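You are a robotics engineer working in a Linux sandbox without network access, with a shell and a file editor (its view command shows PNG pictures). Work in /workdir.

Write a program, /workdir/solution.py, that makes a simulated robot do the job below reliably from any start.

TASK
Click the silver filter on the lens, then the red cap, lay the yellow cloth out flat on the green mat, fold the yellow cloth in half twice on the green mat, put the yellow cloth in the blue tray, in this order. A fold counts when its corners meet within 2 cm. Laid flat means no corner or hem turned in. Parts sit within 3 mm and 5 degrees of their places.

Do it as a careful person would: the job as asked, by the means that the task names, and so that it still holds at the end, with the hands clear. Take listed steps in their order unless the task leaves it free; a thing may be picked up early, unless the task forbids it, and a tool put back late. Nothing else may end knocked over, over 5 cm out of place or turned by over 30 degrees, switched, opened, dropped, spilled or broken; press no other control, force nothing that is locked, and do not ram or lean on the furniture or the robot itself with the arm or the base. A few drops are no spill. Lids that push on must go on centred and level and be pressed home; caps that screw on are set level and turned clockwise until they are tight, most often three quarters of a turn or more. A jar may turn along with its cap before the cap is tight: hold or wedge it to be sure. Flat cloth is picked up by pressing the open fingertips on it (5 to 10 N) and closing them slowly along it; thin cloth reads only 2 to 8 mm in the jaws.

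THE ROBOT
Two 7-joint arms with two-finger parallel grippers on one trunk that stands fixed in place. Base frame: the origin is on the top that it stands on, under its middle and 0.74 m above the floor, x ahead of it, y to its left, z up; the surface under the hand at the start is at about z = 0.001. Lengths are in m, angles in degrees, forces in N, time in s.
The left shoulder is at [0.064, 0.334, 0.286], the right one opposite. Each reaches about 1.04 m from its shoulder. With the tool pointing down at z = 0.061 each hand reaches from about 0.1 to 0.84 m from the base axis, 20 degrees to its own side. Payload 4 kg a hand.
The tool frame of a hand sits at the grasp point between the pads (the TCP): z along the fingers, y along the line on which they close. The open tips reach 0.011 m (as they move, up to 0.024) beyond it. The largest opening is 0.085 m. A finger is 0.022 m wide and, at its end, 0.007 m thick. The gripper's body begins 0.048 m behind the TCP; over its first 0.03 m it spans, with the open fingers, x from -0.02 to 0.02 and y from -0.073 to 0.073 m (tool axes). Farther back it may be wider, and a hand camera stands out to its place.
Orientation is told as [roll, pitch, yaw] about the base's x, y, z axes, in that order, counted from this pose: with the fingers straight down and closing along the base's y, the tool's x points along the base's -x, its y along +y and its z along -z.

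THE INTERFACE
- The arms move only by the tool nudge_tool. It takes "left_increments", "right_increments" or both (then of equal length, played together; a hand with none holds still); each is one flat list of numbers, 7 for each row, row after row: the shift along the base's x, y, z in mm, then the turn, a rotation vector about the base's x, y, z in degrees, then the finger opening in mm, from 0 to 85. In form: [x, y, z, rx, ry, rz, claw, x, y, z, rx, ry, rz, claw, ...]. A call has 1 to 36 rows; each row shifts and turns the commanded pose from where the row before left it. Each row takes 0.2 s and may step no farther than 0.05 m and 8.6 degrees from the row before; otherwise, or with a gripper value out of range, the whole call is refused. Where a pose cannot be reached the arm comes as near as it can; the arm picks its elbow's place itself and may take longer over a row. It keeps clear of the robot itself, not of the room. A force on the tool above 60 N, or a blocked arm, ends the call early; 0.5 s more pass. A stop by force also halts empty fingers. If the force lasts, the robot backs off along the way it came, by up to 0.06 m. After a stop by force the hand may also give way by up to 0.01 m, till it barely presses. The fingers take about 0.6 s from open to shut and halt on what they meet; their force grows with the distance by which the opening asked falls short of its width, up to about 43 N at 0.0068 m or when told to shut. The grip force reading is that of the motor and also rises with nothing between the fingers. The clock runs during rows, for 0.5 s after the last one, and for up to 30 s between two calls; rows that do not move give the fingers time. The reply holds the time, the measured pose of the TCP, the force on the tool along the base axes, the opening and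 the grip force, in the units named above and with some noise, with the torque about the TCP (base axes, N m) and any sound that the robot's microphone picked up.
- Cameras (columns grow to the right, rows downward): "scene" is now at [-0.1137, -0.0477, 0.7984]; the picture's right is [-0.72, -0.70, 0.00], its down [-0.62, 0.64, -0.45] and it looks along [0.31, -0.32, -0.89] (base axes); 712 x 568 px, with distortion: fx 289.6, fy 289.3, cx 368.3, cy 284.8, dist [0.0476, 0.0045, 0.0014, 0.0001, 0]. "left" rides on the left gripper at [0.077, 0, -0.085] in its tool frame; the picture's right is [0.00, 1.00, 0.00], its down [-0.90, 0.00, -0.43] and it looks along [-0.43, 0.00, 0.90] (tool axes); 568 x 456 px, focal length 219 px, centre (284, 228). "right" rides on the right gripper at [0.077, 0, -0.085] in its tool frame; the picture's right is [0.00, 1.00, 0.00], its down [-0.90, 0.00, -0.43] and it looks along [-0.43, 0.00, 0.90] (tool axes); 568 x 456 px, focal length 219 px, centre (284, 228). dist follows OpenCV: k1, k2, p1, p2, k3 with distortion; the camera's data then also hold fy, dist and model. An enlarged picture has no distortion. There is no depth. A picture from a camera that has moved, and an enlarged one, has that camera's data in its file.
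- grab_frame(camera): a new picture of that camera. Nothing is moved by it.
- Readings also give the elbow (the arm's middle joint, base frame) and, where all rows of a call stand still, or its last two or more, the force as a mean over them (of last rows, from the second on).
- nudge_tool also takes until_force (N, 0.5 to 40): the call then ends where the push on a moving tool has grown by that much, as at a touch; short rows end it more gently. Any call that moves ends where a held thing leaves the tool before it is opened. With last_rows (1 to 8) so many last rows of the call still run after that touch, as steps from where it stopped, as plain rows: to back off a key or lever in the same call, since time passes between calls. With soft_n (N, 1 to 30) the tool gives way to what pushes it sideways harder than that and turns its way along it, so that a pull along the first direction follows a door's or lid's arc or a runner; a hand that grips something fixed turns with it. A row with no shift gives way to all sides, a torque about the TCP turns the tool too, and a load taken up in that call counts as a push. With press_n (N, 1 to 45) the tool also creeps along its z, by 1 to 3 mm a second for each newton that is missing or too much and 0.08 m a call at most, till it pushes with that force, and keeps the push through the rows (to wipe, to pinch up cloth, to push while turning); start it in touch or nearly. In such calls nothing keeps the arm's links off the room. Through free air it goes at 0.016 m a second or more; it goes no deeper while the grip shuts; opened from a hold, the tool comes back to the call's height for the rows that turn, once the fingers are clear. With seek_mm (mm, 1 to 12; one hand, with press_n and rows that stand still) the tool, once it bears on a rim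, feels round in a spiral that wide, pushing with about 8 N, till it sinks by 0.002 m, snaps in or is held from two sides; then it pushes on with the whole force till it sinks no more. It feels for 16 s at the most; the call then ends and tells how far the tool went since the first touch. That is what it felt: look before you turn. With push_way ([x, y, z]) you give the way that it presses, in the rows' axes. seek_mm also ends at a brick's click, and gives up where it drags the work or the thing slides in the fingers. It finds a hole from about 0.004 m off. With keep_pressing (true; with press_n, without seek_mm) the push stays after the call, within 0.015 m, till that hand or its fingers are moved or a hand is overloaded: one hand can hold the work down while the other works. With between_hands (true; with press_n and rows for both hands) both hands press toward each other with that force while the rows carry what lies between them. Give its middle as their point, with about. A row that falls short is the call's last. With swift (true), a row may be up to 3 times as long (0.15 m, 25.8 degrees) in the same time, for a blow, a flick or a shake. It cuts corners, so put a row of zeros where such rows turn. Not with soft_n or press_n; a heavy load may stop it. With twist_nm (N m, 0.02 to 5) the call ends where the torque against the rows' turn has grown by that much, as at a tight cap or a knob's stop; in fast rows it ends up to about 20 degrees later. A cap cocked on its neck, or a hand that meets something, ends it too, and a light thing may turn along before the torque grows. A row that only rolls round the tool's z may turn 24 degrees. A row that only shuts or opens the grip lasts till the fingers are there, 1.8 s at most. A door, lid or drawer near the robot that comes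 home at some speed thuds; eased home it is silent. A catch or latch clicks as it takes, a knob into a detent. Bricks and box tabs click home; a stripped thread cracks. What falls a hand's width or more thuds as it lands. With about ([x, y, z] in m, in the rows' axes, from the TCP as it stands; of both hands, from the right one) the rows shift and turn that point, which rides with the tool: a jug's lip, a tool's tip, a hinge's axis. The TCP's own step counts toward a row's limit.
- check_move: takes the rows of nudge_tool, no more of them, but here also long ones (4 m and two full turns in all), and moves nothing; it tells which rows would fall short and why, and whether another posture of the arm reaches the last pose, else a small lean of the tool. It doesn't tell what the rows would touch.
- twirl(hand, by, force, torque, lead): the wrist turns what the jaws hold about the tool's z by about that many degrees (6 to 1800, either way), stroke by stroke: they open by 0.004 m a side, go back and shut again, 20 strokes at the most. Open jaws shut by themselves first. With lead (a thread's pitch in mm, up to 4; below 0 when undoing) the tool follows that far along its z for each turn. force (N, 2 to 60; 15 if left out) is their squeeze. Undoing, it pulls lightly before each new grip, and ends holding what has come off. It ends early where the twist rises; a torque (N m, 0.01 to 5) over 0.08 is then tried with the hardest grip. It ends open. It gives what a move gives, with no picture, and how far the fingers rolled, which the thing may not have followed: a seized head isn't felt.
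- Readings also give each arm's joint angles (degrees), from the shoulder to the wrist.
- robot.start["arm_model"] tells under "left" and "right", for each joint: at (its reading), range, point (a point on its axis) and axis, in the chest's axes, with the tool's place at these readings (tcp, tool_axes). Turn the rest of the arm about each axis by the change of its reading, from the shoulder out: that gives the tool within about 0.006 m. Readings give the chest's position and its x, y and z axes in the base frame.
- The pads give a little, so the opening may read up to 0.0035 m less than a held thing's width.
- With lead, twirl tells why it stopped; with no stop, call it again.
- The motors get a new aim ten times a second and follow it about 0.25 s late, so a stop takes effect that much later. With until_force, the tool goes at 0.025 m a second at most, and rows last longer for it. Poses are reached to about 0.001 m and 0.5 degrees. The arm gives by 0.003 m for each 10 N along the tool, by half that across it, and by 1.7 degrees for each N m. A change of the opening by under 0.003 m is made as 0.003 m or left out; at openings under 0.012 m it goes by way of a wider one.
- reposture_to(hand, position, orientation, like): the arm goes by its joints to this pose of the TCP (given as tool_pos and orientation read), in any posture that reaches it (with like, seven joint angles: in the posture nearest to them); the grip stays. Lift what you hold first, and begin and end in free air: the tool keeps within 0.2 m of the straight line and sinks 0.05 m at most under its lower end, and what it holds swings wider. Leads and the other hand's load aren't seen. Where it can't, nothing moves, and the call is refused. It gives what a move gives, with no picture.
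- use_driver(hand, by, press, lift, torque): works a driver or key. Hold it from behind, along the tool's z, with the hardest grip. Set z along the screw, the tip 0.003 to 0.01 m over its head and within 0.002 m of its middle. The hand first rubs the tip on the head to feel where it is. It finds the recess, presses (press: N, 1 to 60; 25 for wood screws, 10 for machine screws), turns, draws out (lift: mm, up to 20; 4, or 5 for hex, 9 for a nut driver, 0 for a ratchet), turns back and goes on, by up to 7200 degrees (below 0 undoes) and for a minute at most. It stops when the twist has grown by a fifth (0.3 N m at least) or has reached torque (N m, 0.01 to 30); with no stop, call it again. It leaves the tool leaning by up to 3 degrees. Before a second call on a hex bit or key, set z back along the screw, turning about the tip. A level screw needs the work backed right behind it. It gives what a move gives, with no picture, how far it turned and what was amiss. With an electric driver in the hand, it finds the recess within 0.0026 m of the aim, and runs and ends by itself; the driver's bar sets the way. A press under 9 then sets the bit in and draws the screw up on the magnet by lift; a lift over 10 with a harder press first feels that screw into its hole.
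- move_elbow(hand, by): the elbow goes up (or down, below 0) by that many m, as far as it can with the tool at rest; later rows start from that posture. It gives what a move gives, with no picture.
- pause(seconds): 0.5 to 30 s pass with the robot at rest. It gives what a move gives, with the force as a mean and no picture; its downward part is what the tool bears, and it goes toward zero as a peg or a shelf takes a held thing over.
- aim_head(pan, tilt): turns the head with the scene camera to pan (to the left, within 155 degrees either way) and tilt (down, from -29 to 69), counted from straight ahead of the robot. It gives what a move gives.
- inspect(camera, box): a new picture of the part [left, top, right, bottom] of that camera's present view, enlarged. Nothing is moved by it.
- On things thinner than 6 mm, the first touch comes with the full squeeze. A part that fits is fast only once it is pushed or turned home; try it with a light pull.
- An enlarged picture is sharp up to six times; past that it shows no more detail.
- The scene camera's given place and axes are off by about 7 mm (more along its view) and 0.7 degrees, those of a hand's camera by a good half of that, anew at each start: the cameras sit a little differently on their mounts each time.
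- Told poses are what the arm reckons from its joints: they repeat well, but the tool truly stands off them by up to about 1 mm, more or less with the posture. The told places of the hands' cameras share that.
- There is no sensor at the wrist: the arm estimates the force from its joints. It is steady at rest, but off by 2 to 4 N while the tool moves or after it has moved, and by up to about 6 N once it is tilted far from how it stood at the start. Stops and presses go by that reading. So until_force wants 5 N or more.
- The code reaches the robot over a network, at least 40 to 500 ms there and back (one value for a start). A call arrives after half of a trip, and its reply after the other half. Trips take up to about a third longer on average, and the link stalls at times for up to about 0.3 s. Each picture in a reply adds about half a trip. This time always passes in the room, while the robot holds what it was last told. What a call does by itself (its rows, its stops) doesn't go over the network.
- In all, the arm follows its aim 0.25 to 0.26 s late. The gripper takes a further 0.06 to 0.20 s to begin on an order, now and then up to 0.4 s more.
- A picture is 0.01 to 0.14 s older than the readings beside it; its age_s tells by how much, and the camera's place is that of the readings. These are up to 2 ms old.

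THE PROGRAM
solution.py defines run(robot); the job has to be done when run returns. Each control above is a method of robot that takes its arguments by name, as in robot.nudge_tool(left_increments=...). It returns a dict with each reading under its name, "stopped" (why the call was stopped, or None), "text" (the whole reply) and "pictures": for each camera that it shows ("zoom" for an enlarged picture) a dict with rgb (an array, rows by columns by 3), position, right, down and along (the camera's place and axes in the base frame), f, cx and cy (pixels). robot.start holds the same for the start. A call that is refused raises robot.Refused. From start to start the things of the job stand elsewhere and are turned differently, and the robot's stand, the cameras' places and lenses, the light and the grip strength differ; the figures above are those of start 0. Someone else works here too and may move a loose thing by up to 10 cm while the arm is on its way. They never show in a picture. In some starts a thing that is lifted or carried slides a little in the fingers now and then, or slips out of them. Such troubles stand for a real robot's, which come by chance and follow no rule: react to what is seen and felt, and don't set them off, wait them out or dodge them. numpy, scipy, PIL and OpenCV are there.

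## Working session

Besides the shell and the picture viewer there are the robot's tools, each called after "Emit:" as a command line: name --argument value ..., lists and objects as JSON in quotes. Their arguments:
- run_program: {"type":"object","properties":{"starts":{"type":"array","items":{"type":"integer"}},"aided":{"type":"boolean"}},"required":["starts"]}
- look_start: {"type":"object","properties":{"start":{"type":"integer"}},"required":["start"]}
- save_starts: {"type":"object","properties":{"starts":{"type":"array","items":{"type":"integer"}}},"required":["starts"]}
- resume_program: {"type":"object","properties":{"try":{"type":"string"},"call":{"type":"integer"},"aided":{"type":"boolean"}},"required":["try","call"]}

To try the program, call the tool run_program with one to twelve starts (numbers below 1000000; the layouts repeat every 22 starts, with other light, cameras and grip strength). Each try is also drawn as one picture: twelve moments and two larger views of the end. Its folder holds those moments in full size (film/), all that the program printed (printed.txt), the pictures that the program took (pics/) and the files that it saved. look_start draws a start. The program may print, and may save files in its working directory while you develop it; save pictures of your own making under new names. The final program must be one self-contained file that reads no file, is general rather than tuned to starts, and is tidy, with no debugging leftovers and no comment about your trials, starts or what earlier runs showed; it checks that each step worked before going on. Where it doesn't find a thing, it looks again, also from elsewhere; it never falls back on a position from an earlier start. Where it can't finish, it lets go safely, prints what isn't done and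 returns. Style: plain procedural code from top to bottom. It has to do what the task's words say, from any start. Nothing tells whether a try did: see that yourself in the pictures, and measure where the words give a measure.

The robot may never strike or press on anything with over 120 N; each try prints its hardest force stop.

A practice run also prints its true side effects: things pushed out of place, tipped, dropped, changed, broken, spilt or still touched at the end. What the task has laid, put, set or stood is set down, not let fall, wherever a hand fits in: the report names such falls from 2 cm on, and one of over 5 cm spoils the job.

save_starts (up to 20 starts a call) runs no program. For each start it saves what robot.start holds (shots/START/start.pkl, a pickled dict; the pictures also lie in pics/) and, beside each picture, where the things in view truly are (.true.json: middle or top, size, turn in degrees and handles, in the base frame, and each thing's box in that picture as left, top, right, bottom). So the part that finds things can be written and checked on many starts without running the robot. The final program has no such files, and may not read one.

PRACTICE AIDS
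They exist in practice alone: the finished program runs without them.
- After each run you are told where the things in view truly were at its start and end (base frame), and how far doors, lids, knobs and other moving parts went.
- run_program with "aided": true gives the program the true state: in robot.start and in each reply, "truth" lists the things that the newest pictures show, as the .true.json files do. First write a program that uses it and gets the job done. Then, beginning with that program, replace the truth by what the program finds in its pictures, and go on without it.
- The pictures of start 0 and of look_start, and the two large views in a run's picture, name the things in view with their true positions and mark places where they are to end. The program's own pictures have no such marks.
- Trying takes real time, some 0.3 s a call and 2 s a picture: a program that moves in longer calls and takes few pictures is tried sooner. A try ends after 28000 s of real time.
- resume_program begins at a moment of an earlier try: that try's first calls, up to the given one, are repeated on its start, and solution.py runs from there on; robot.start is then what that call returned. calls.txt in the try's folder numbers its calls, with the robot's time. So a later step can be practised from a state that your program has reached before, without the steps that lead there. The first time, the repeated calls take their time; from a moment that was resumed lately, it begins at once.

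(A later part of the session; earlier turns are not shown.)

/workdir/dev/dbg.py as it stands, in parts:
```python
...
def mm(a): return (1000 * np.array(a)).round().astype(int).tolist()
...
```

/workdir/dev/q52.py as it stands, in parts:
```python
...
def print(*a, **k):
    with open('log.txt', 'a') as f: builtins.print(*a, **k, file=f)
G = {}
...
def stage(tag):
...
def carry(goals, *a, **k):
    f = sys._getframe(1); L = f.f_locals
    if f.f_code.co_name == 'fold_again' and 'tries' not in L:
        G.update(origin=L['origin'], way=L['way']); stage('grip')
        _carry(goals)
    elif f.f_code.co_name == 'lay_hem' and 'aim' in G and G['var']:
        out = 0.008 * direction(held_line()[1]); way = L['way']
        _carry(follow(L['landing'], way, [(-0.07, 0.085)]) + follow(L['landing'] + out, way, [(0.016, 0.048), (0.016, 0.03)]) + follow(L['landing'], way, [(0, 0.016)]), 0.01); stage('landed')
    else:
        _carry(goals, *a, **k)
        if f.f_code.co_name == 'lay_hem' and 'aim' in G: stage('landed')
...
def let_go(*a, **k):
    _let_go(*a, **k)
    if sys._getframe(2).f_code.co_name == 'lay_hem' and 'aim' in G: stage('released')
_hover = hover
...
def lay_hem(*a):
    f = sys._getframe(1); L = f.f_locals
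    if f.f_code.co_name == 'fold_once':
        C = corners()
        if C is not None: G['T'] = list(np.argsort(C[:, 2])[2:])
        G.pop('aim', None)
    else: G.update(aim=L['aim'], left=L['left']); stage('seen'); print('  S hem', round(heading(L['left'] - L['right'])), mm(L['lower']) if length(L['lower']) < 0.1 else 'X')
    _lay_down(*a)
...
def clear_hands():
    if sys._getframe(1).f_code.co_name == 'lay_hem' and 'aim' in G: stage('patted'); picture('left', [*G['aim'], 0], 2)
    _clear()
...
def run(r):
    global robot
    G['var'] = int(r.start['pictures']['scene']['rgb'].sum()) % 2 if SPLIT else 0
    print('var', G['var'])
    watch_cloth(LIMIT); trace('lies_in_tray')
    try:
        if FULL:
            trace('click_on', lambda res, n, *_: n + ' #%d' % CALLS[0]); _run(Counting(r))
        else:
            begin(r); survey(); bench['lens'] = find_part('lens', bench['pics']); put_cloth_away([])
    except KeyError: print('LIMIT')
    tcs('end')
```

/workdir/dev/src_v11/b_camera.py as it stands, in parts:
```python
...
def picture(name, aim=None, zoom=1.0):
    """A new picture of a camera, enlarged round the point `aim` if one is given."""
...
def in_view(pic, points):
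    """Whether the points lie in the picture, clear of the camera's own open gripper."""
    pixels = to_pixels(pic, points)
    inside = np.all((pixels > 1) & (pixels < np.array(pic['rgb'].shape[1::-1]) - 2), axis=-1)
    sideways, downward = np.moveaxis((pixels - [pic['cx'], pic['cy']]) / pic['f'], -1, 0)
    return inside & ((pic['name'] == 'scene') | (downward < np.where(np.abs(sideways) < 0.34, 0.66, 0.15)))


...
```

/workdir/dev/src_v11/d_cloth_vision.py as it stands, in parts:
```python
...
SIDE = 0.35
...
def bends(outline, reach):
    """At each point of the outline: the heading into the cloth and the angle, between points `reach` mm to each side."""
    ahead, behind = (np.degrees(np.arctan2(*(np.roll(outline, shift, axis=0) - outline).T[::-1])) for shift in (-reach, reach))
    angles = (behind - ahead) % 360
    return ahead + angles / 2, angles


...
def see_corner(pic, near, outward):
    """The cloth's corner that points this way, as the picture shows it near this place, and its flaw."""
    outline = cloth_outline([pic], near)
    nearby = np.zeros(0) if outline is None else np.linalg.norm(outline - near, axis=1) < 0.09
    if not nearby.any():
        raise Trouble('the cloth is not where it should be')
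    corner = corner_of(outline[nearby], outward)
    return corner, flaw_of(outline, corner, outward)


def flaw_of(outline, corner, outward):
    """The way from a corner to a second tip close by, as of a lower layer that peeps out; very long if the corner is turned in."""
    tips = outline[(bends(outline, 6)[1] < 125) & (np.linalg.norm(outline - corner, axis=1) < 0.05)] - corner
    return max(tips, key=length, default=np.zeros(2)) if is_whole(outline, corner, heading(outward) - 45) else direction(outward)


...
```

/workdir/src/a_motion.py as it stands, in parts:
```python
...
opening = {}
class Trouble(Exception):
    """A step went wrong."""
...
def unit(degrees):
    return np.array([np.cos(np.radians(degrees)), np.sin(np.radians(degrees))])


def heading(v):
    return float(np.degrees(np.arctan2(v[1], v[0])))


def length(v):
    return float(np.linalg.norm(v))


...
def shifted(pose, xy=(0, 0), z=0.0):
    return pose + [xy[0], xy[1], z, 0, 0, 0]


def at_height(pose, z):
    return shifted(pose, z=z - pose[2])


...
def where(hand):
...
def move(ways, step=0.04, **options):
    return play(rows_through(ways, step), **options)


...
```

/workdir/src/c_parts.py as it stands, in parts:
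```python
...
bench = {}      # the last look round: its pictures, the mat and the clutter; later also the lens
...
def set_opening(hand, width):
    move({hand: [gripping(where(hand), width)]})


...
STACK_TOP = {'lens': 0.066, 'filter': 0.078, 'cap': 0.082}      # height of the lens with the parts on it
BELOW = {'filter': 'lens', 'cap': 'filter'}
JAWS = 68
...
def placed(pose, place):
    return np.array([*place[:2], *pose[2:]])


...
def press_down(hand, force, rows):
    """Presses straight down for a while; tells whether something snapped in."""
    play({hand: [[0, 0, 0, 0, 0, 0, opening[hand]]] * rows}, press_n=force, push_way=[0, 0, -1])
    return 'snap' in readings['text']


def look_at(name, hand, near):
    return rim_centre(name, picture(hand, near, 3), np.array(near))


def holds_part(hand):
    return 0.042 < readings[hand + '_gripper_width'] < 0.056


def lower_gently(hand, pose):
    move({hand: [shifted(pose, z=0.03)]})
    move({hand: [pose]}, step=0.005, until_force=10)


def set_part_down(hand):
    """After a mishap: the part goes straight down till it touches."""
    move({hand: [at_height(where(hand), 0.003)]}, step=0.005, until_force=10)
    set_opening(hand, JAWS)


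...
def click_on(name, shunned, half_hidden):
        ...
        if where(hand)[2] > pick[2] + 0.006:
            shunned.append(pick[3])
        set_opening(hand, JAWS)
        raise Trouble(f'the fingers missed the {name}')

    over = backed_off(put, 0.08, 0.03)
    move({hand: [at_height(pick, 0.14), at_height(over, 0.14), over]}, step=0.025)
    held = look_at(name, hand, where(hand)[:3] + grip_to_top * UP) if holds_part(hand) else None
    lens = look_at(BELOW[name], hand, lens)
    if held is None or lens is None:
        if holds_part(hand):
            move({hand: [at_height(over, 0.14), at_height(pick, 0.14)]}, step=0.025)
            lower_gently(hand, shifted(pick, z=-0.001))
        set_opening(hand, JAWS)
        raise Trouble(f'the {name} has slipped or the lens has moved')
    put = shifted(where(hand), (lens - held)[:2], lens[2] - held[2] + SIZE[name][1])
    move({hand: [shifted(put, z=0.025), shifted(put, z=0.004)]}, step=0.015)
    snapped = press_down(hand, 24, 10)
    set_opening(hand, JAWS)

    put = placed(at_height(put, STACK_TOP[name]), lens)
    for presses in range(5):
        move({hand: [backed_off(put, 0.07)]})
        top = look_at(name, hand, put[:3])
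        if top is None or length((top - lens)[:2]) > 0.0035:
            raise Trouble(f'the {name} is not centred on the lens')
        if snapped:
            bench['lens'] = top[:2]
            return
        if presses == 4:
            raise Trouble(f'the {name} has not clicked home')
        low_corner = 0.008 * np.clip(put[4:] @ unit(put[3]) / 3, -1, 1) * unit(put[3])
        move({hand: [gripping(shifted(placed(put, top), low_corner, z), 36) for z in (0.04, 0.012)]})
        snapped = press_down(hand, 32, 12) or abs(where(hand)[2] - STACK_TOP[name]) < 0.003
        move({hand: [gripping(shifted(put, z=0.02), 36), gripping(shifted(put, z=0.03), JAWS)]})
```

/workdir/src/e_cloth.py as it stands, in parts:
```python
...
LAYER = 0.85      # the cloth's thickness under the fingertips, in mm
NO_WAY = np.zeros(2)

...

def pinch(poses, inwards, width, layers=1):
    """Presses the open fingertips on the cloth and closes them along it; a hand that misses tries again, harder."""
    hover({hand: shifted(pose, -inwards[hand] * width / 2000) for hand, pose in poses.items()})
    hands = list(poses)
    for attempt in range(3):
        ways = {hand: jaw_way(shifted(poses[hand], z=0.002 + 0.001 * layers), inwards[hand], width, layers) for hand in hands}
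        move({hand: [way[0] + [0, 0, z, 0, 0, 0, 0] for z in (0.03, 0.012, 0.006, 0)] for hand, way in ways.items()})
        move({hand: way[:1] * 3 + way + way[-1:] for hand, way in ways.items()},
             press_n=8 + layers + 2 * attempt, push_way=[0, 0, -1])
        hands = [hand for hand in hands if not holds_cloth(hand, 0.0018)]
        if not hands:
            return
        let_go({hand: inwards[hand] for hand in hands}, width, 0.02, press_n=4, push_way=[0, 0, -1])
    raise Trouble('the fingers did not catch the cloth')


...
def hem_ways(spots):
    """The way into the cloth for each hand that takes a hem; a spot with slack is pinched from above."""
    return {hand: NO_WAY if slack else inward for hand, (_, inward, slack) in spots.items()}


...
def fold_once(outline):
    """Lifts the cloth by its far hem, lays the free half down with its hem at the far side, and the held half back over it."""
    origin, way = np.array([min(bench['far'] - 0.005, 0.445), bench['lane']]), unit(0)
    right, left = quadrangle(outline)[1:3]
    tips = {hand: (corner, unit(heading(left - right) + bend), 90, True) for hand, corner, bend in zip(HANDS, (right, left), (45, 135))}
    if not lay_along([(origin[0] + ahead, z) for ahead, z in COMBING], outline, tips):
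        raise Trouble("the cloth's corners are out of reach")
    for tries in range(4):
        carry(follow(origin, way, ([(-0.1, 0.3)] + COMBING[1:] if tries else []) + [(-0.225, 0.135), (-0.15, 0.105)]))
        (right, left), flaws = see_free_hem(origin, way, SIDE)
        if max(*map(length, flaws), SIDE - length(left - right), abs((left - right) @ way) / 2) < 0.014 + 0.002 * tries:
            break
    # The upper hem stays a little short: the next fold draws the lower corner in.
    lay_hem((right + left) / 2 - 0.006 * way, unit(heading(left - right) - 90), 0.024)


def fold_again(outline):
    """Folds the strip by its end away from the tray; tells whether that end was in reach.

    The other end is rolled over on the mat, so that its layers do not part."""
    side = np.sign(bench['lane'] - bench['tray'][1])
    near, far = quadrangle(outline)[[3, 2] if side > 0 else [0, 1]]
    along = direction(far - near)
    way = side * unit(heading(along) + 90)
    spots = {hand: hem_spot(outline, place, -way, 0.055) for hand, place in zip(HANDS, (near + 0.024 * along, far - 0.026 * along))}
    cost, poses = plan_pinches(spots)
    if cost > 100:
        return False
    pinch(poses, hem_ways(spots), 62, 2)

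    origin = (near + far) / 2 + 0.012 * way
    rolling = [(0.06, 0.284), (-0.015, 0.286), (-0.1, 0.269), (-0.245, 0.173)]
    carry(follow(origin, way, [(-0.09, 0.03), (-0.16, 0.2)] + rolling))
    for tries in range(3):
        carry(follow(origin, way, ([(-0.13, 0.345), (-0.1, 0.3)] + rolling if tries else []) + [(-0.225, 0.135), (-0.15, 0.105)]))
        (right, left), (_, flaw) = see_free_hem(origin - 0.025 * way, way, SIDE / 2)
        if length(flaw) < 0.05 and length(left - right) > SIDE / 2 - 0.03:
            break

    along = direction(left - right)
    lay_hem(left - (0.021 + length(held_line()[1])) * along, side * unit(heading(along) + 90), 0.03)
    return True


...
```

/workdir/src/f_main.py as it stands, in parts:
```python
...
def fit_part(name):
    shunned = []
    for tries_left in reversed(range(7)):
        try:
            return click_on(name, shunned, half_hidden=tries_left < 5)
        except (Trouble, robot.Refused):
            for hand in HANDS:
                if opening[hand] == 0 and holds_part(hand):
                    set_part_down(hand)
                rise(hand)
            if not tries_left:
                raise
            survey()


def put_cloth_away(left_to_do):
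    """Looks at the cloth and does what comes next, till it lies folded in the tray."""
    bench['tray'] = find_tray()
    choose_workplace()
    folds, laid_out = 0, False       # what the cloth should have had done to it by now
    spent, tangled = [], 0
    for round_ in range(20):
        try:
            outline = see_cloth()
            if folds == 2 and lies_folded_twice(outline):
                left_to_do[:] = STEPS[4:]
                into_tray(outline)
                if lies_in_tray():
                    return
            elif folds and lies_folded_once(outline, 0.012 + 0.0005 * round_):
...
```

```bash
cd /workdir; python3 - <<'E'
def sub(path, a, b):
    s=open(path).read(); assert s.count(a)==1,(path,a,s.count(a)); open(path,'w').write(s.replace(a,b))
# parts
sub('src/c_parts.py','''def set_part_down(hand):
    """After a mishap: the part goes straight down till it touches."""
    move({hand: [at_height(where(hand), 0.003)]}, step=0.005, until_force=10)
    set_opening(hand, JAWS)
''','''def set_part_down(hand, place):
    """After a mishap: the hand takes what it still holds to this place and lowers it till it touches."""
    if holds_part(hand):
        high = max(where(hand)[2], 0.14)
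        move({hand: [at_height(where(hand), high), at_height(place, high)]}, step=0.025)
        move({hand: [at_height(place, 0.002)]}, step=0.005, until_force=10)
    set_opening(hand, JAWS)


def is_centred(top, lens):
    return top is not None and length((top - lens)[:2]) < 0.0035
''')
sub('src/c_parts.py','''    lens = look_at(BELOW[name], hand, lens)
    if held is None or lens is None:
        if holds_part(hand):
            move({hand: [at_height(over, 0.14), at_height(pick, 0.14)]}, step=0.025)
            lower_gently(hand, shifted(pick, z=-0.001))
        set_opening(hand, JAWS)
        raise Trouble(f'the {name} has slipped or the lens has moved')
''','''    was_on_lens = length((part - lens)[:2]) < 0.02
    lens = look_at(BELOW[name], hand, lens)
    if held is None or lens is None:
        set_part_down(hand, pick)
        if held is None or not was_on_lens:
            raise Trouble(f'the {name} has slipped or the lens has moved')
        bench['lens'] = part[:2]      # The lens came along, so the part is fast on it.
        return
''')
sub('src/c_parts.py','''    snapped = press_down(hand, 24, 10)
    set_opening(hand, JAWS)

    put = placed(at_height(put, STACK_TOP[name]), lens)
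''','''    snapped = press_down(hand, 24, 10)
    put = placed(at_height(put, STACK_TOP[name]), lens)
    if not snapped and not was_on_lens and not is_centred(look_at(name, hand, put[:3]), lens):
        set_part_down(hand, pick)
        raise Trouble(f'the {name} went on askew')
    set_opening(hand, JAWS)

''')
sub('src/c_parts.py','''        if top is None or length((top - lens)[:2]) > 0.0035:
            raise Trouble(f'the {name} is not centred on the lens')
        if snapped:
            bench['lens'] = top[:2]
            return
''','''        if snapped:
            bench['lens'] = (lens if top is None else top)[:2]
            return
        if not is_centred(top, lens):
            raise Trouble(f'the {name} is not centred on the lens')
''')
sub('src/f_main.py','''                if opening[hand] == 0 and holds_part(hand):
                    set_part_down(hand)
''','''                if opening[hand] == 0:
                    set_part_down(hand, where(hand))
''')
sub('src/f_main.py','range(20)','range(30)')
# fold checks
sub('src/e_cloth.py','''        if max(*map(length, flaws), SIDE - length(left - right), abs((left - right) @ way) / 2) < 0.014 + 0.002 * tries:
''','''        # A corner that stands up seems to lie too far out.
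        errors = [*map(length, flaws), 2 * abs(length(left - right) - 0.343), 0.75 * abs((left - right) @ way)]
        if max(errors) < 0.014 + 0.002 * tries:
''')
sub('src/e_cloth.py','if length(flaw) < 0.05 and','if length(flaw) < 0.018 and')
sub('src/d_cloth_vision.py','''    return corner, flaw_of(outline, corner, outward)


def flaw_of(outline, corner, outward):''','''    clear = np.all([in_view(pic, np.column_stack([outline + 0.008 * unit(angle), 0 * outline[:, 0]])) for angle in range(0, 360, 90)], axis=0)
    return corner, flaw_of(outline, corner, outward, clear)


def flaw_of(outline, corner, outward, clear=True):''')
sub('src/d_cloth_vision.py','outline[(bends(outline, 6)[1] < 125) &','outline[clear & (bends(outline, 6)[1] < 125) &')
# rub
sub('src/e_cloth.py','''def pinch(poses, inwards, width, layers=1):
    """Presses the open fingertips on the cloth and closes them along it; a hand that misses tries again, harder."""
''','''def pinch(poses, inwards, width, layers=1, rub=0.0):
    """Presses the open fingertips on the cloth and closes them along it; a hand that misses tries again, harder.

    Before they close, they rub the upper layer inward by `rub`."""
''')
sub('src/e_cloth.py','''        move({hand: [way[0] + [0, 0, z, 0, 0, 0, 0] for z in (0.03, 0.012, 0.006, 0)] for hand, way in ways.items()})
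''','''        for hand in hands if rub else ():
            ways[hand][:0] = [ways[hand][0] - [*(part * rub * inwards[hand]), 0, 0, 0, 0, 0] for part in (1, 1, 0.75, 0.5, 0.25)]
        move({hand: [way[0] + [0, 0, z, 0, 0, 0, 0] for z in (0.03, 0.012, 0.006, 0)] for hand, way in ways.items()})
''')
sub('src/e_cloth.py','pinch(poses, hem_ways(spots), 62, 2)','pinch(poses, hem_ways(spots), 62, 2, RUB)')
sub('src/e_cloth.py','NO_WAY = np.zeros(2)','RUB = 0.008\nNO_WAY = np.zeros(2)')
s=open('dev/q52.py').read()
s=s.replace("and 'aim' in G and G['var']:","and 'aim' in G and False:").replace("G.update(aim=L['aim'], left=L['left']); stage('seen'); print('  S hem', round(heading(L['left'] - L['right'])), mm(L['lower']) if length(L['lower']) < 0.1 else 'X')","G.update(aim=L['left'], left=L['left']); stage('seen')")
s=s.replace("    print('var', G['var'])","    print('var', G['var']); globals()['RUB'] = RUBS[G['var']]").replace("; picture('left', [*G['aim'], 0], 2)","")
s=s.replace("stage('landed')","pass").replace("stage('released')","pass")
open('dev/q53.py','w').write(s)
E
dev/mk.sh; python3 dev/m2.py 118_start11 | sed -n 17,22p; dev/mk.sh q53 "" "LIMIT, FULL, SPLIT, RUBS = 6, True, True, (0.007, 0.014)"; python3 - <<'E'
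import cv2
for s in (176,186,189,195,197,182,191,193,178,180,184,187): print(s, int(cv2.imread('/workdir/runs/146_start%d/pics/000_scene.png'%s).sum())%2, end=' | ')
E
sed -n '/^def click_on/,$p' src/c_parts.py
```

```text
   mock [[305, -240, 72, 360, 0, 0, 48], [435, -240, 72, 180, -3, 0, 48]] strain 0.5
   mock [[305, -232, 0, 360, 0, -1, 62], [431, -232, 0, 180, -3, -1, 62]] strain 3.1
   mock [[305, -271, 6, 360, 0, -5, 0], [431, -271, 6, 180, -3, -5, 0]] strain 1.8
   mock [[306, -358, 186, 355, 9, -8, 0], [432, -358, 186, 180, 1, -18, 0]] strain 0.1
   mock [[306, -185, 268, 360, 6, 0, 0], [432, -185, 268, 180, -5, -2, 0]] strain 0.0
176 1 | 186 0 | 189 1 | 195 0 | 197 1 | 182 1 | 191 0 | 193 0 | 178 0 | 180 0 | 184 1 | 187 1 | def click_on(name, shunned, half_hidden):
    height = SIZE[name][1] - 0.001
    part, lens = locate_parts(name)
    bench.pop('lens', None)
    hand, pick, put = plan_carry(part - height * UP, np.append(lens[:2], STACK_TOP[name] - height), shunned)
    park(other(hand))
    rise(hand)
    swing(hand, at_height(pick, 0.18))

    move({hand: [gripping(backed_off(pick, 0.08), JAWS)]})
    seen = look_at(name, hand, part)
    if seen is None and not half_hidden:
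        raise Trouble(f'the {name} is no longer where it was')
    part = part if seen is None else seen
    pick = placed(pick, part)
    lower_gently(hand, pick)
    set_opening(hand, 0)
    grip_to_top = part[2] - where(hand)[2]
    if not holds_part(hand):
        if where(hand)[2] > pick[2] + 0.006:
            shunned.append(pick[3])
        set_opening(hand, JAWS)
        raise Trouble(f'the fingers missed the {name}')

    over = backed_off(put, 0.08, 0.03)
    move({hand: [at_height(pick, 0.14), at_height(over, 0.14), over]}, step=0.025)
    held = look_at(name, hand, where(hand)[:3] + grip_to_top * UP) if holds_part(hand) else None
    was_on_lens = length((part - lens)[:2]) < 0.02
    lens = look_at(BELOW[name], hand, lens)
    if held is None or lens is None:
        set_part_down(hand, pick)
        if held is None or not was_on_lens:
            raise Trouble(f'the {name} has slipped or the lens has moved')
        bench['lens'] = part[:2]      # The lens came along, so the part is fast on it.
        return
    put = shifted(where(hand), (lens - held)[:2], lens[2] - held[2] + SIZE[name][1])
    move({hand: [shifted(put, z=0.025), shifted(put, z=0.004)]}, step=0.015)
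    snapped = press_down(hand, 24, 10)
    put = placed(at_height(put, STACK_TOP[name]), lens)
    if not snapped and not was_on_lens and not is_centred(look_at(name, hand, put[:3]), lens):
        set_part_down(hand, pick)
        raise Trouble(f'the {name} went on askew')
    set_opening(hand, JAWS)

    for presses in range(5):
        move({hand: [backed_off(put, 0.07)]})
        top = look_at(name, hand, put[:3])
        if snapped:
            bench['lens'] = (lens if top is None else top)[:2]
            return
        if not is_centred(top, lens):
            raise Trouble(f'the {name} is not centred on the lens')
        if presses == 4:
            raise Trouble(f'the {name} has not clicked home')
        low_corner = 0.008 * np.clip(put[4:] @ unit(put[3]) / 3, -1, 1) * unit(put[3])
        move({hand: [gripping(shifted(placed(put, top), low_corner, z), 36) for z in (0.04, 0.012)]})
        snapped = press_down(hand, 32, 12) or abs(where(hand)[2] - STACK_TOP[name]) < 0.003
        move({hand: [gripping(shifted(put, z=0.02), 36), gripping(shifted(put, z=0.03), JAWS)]})
```

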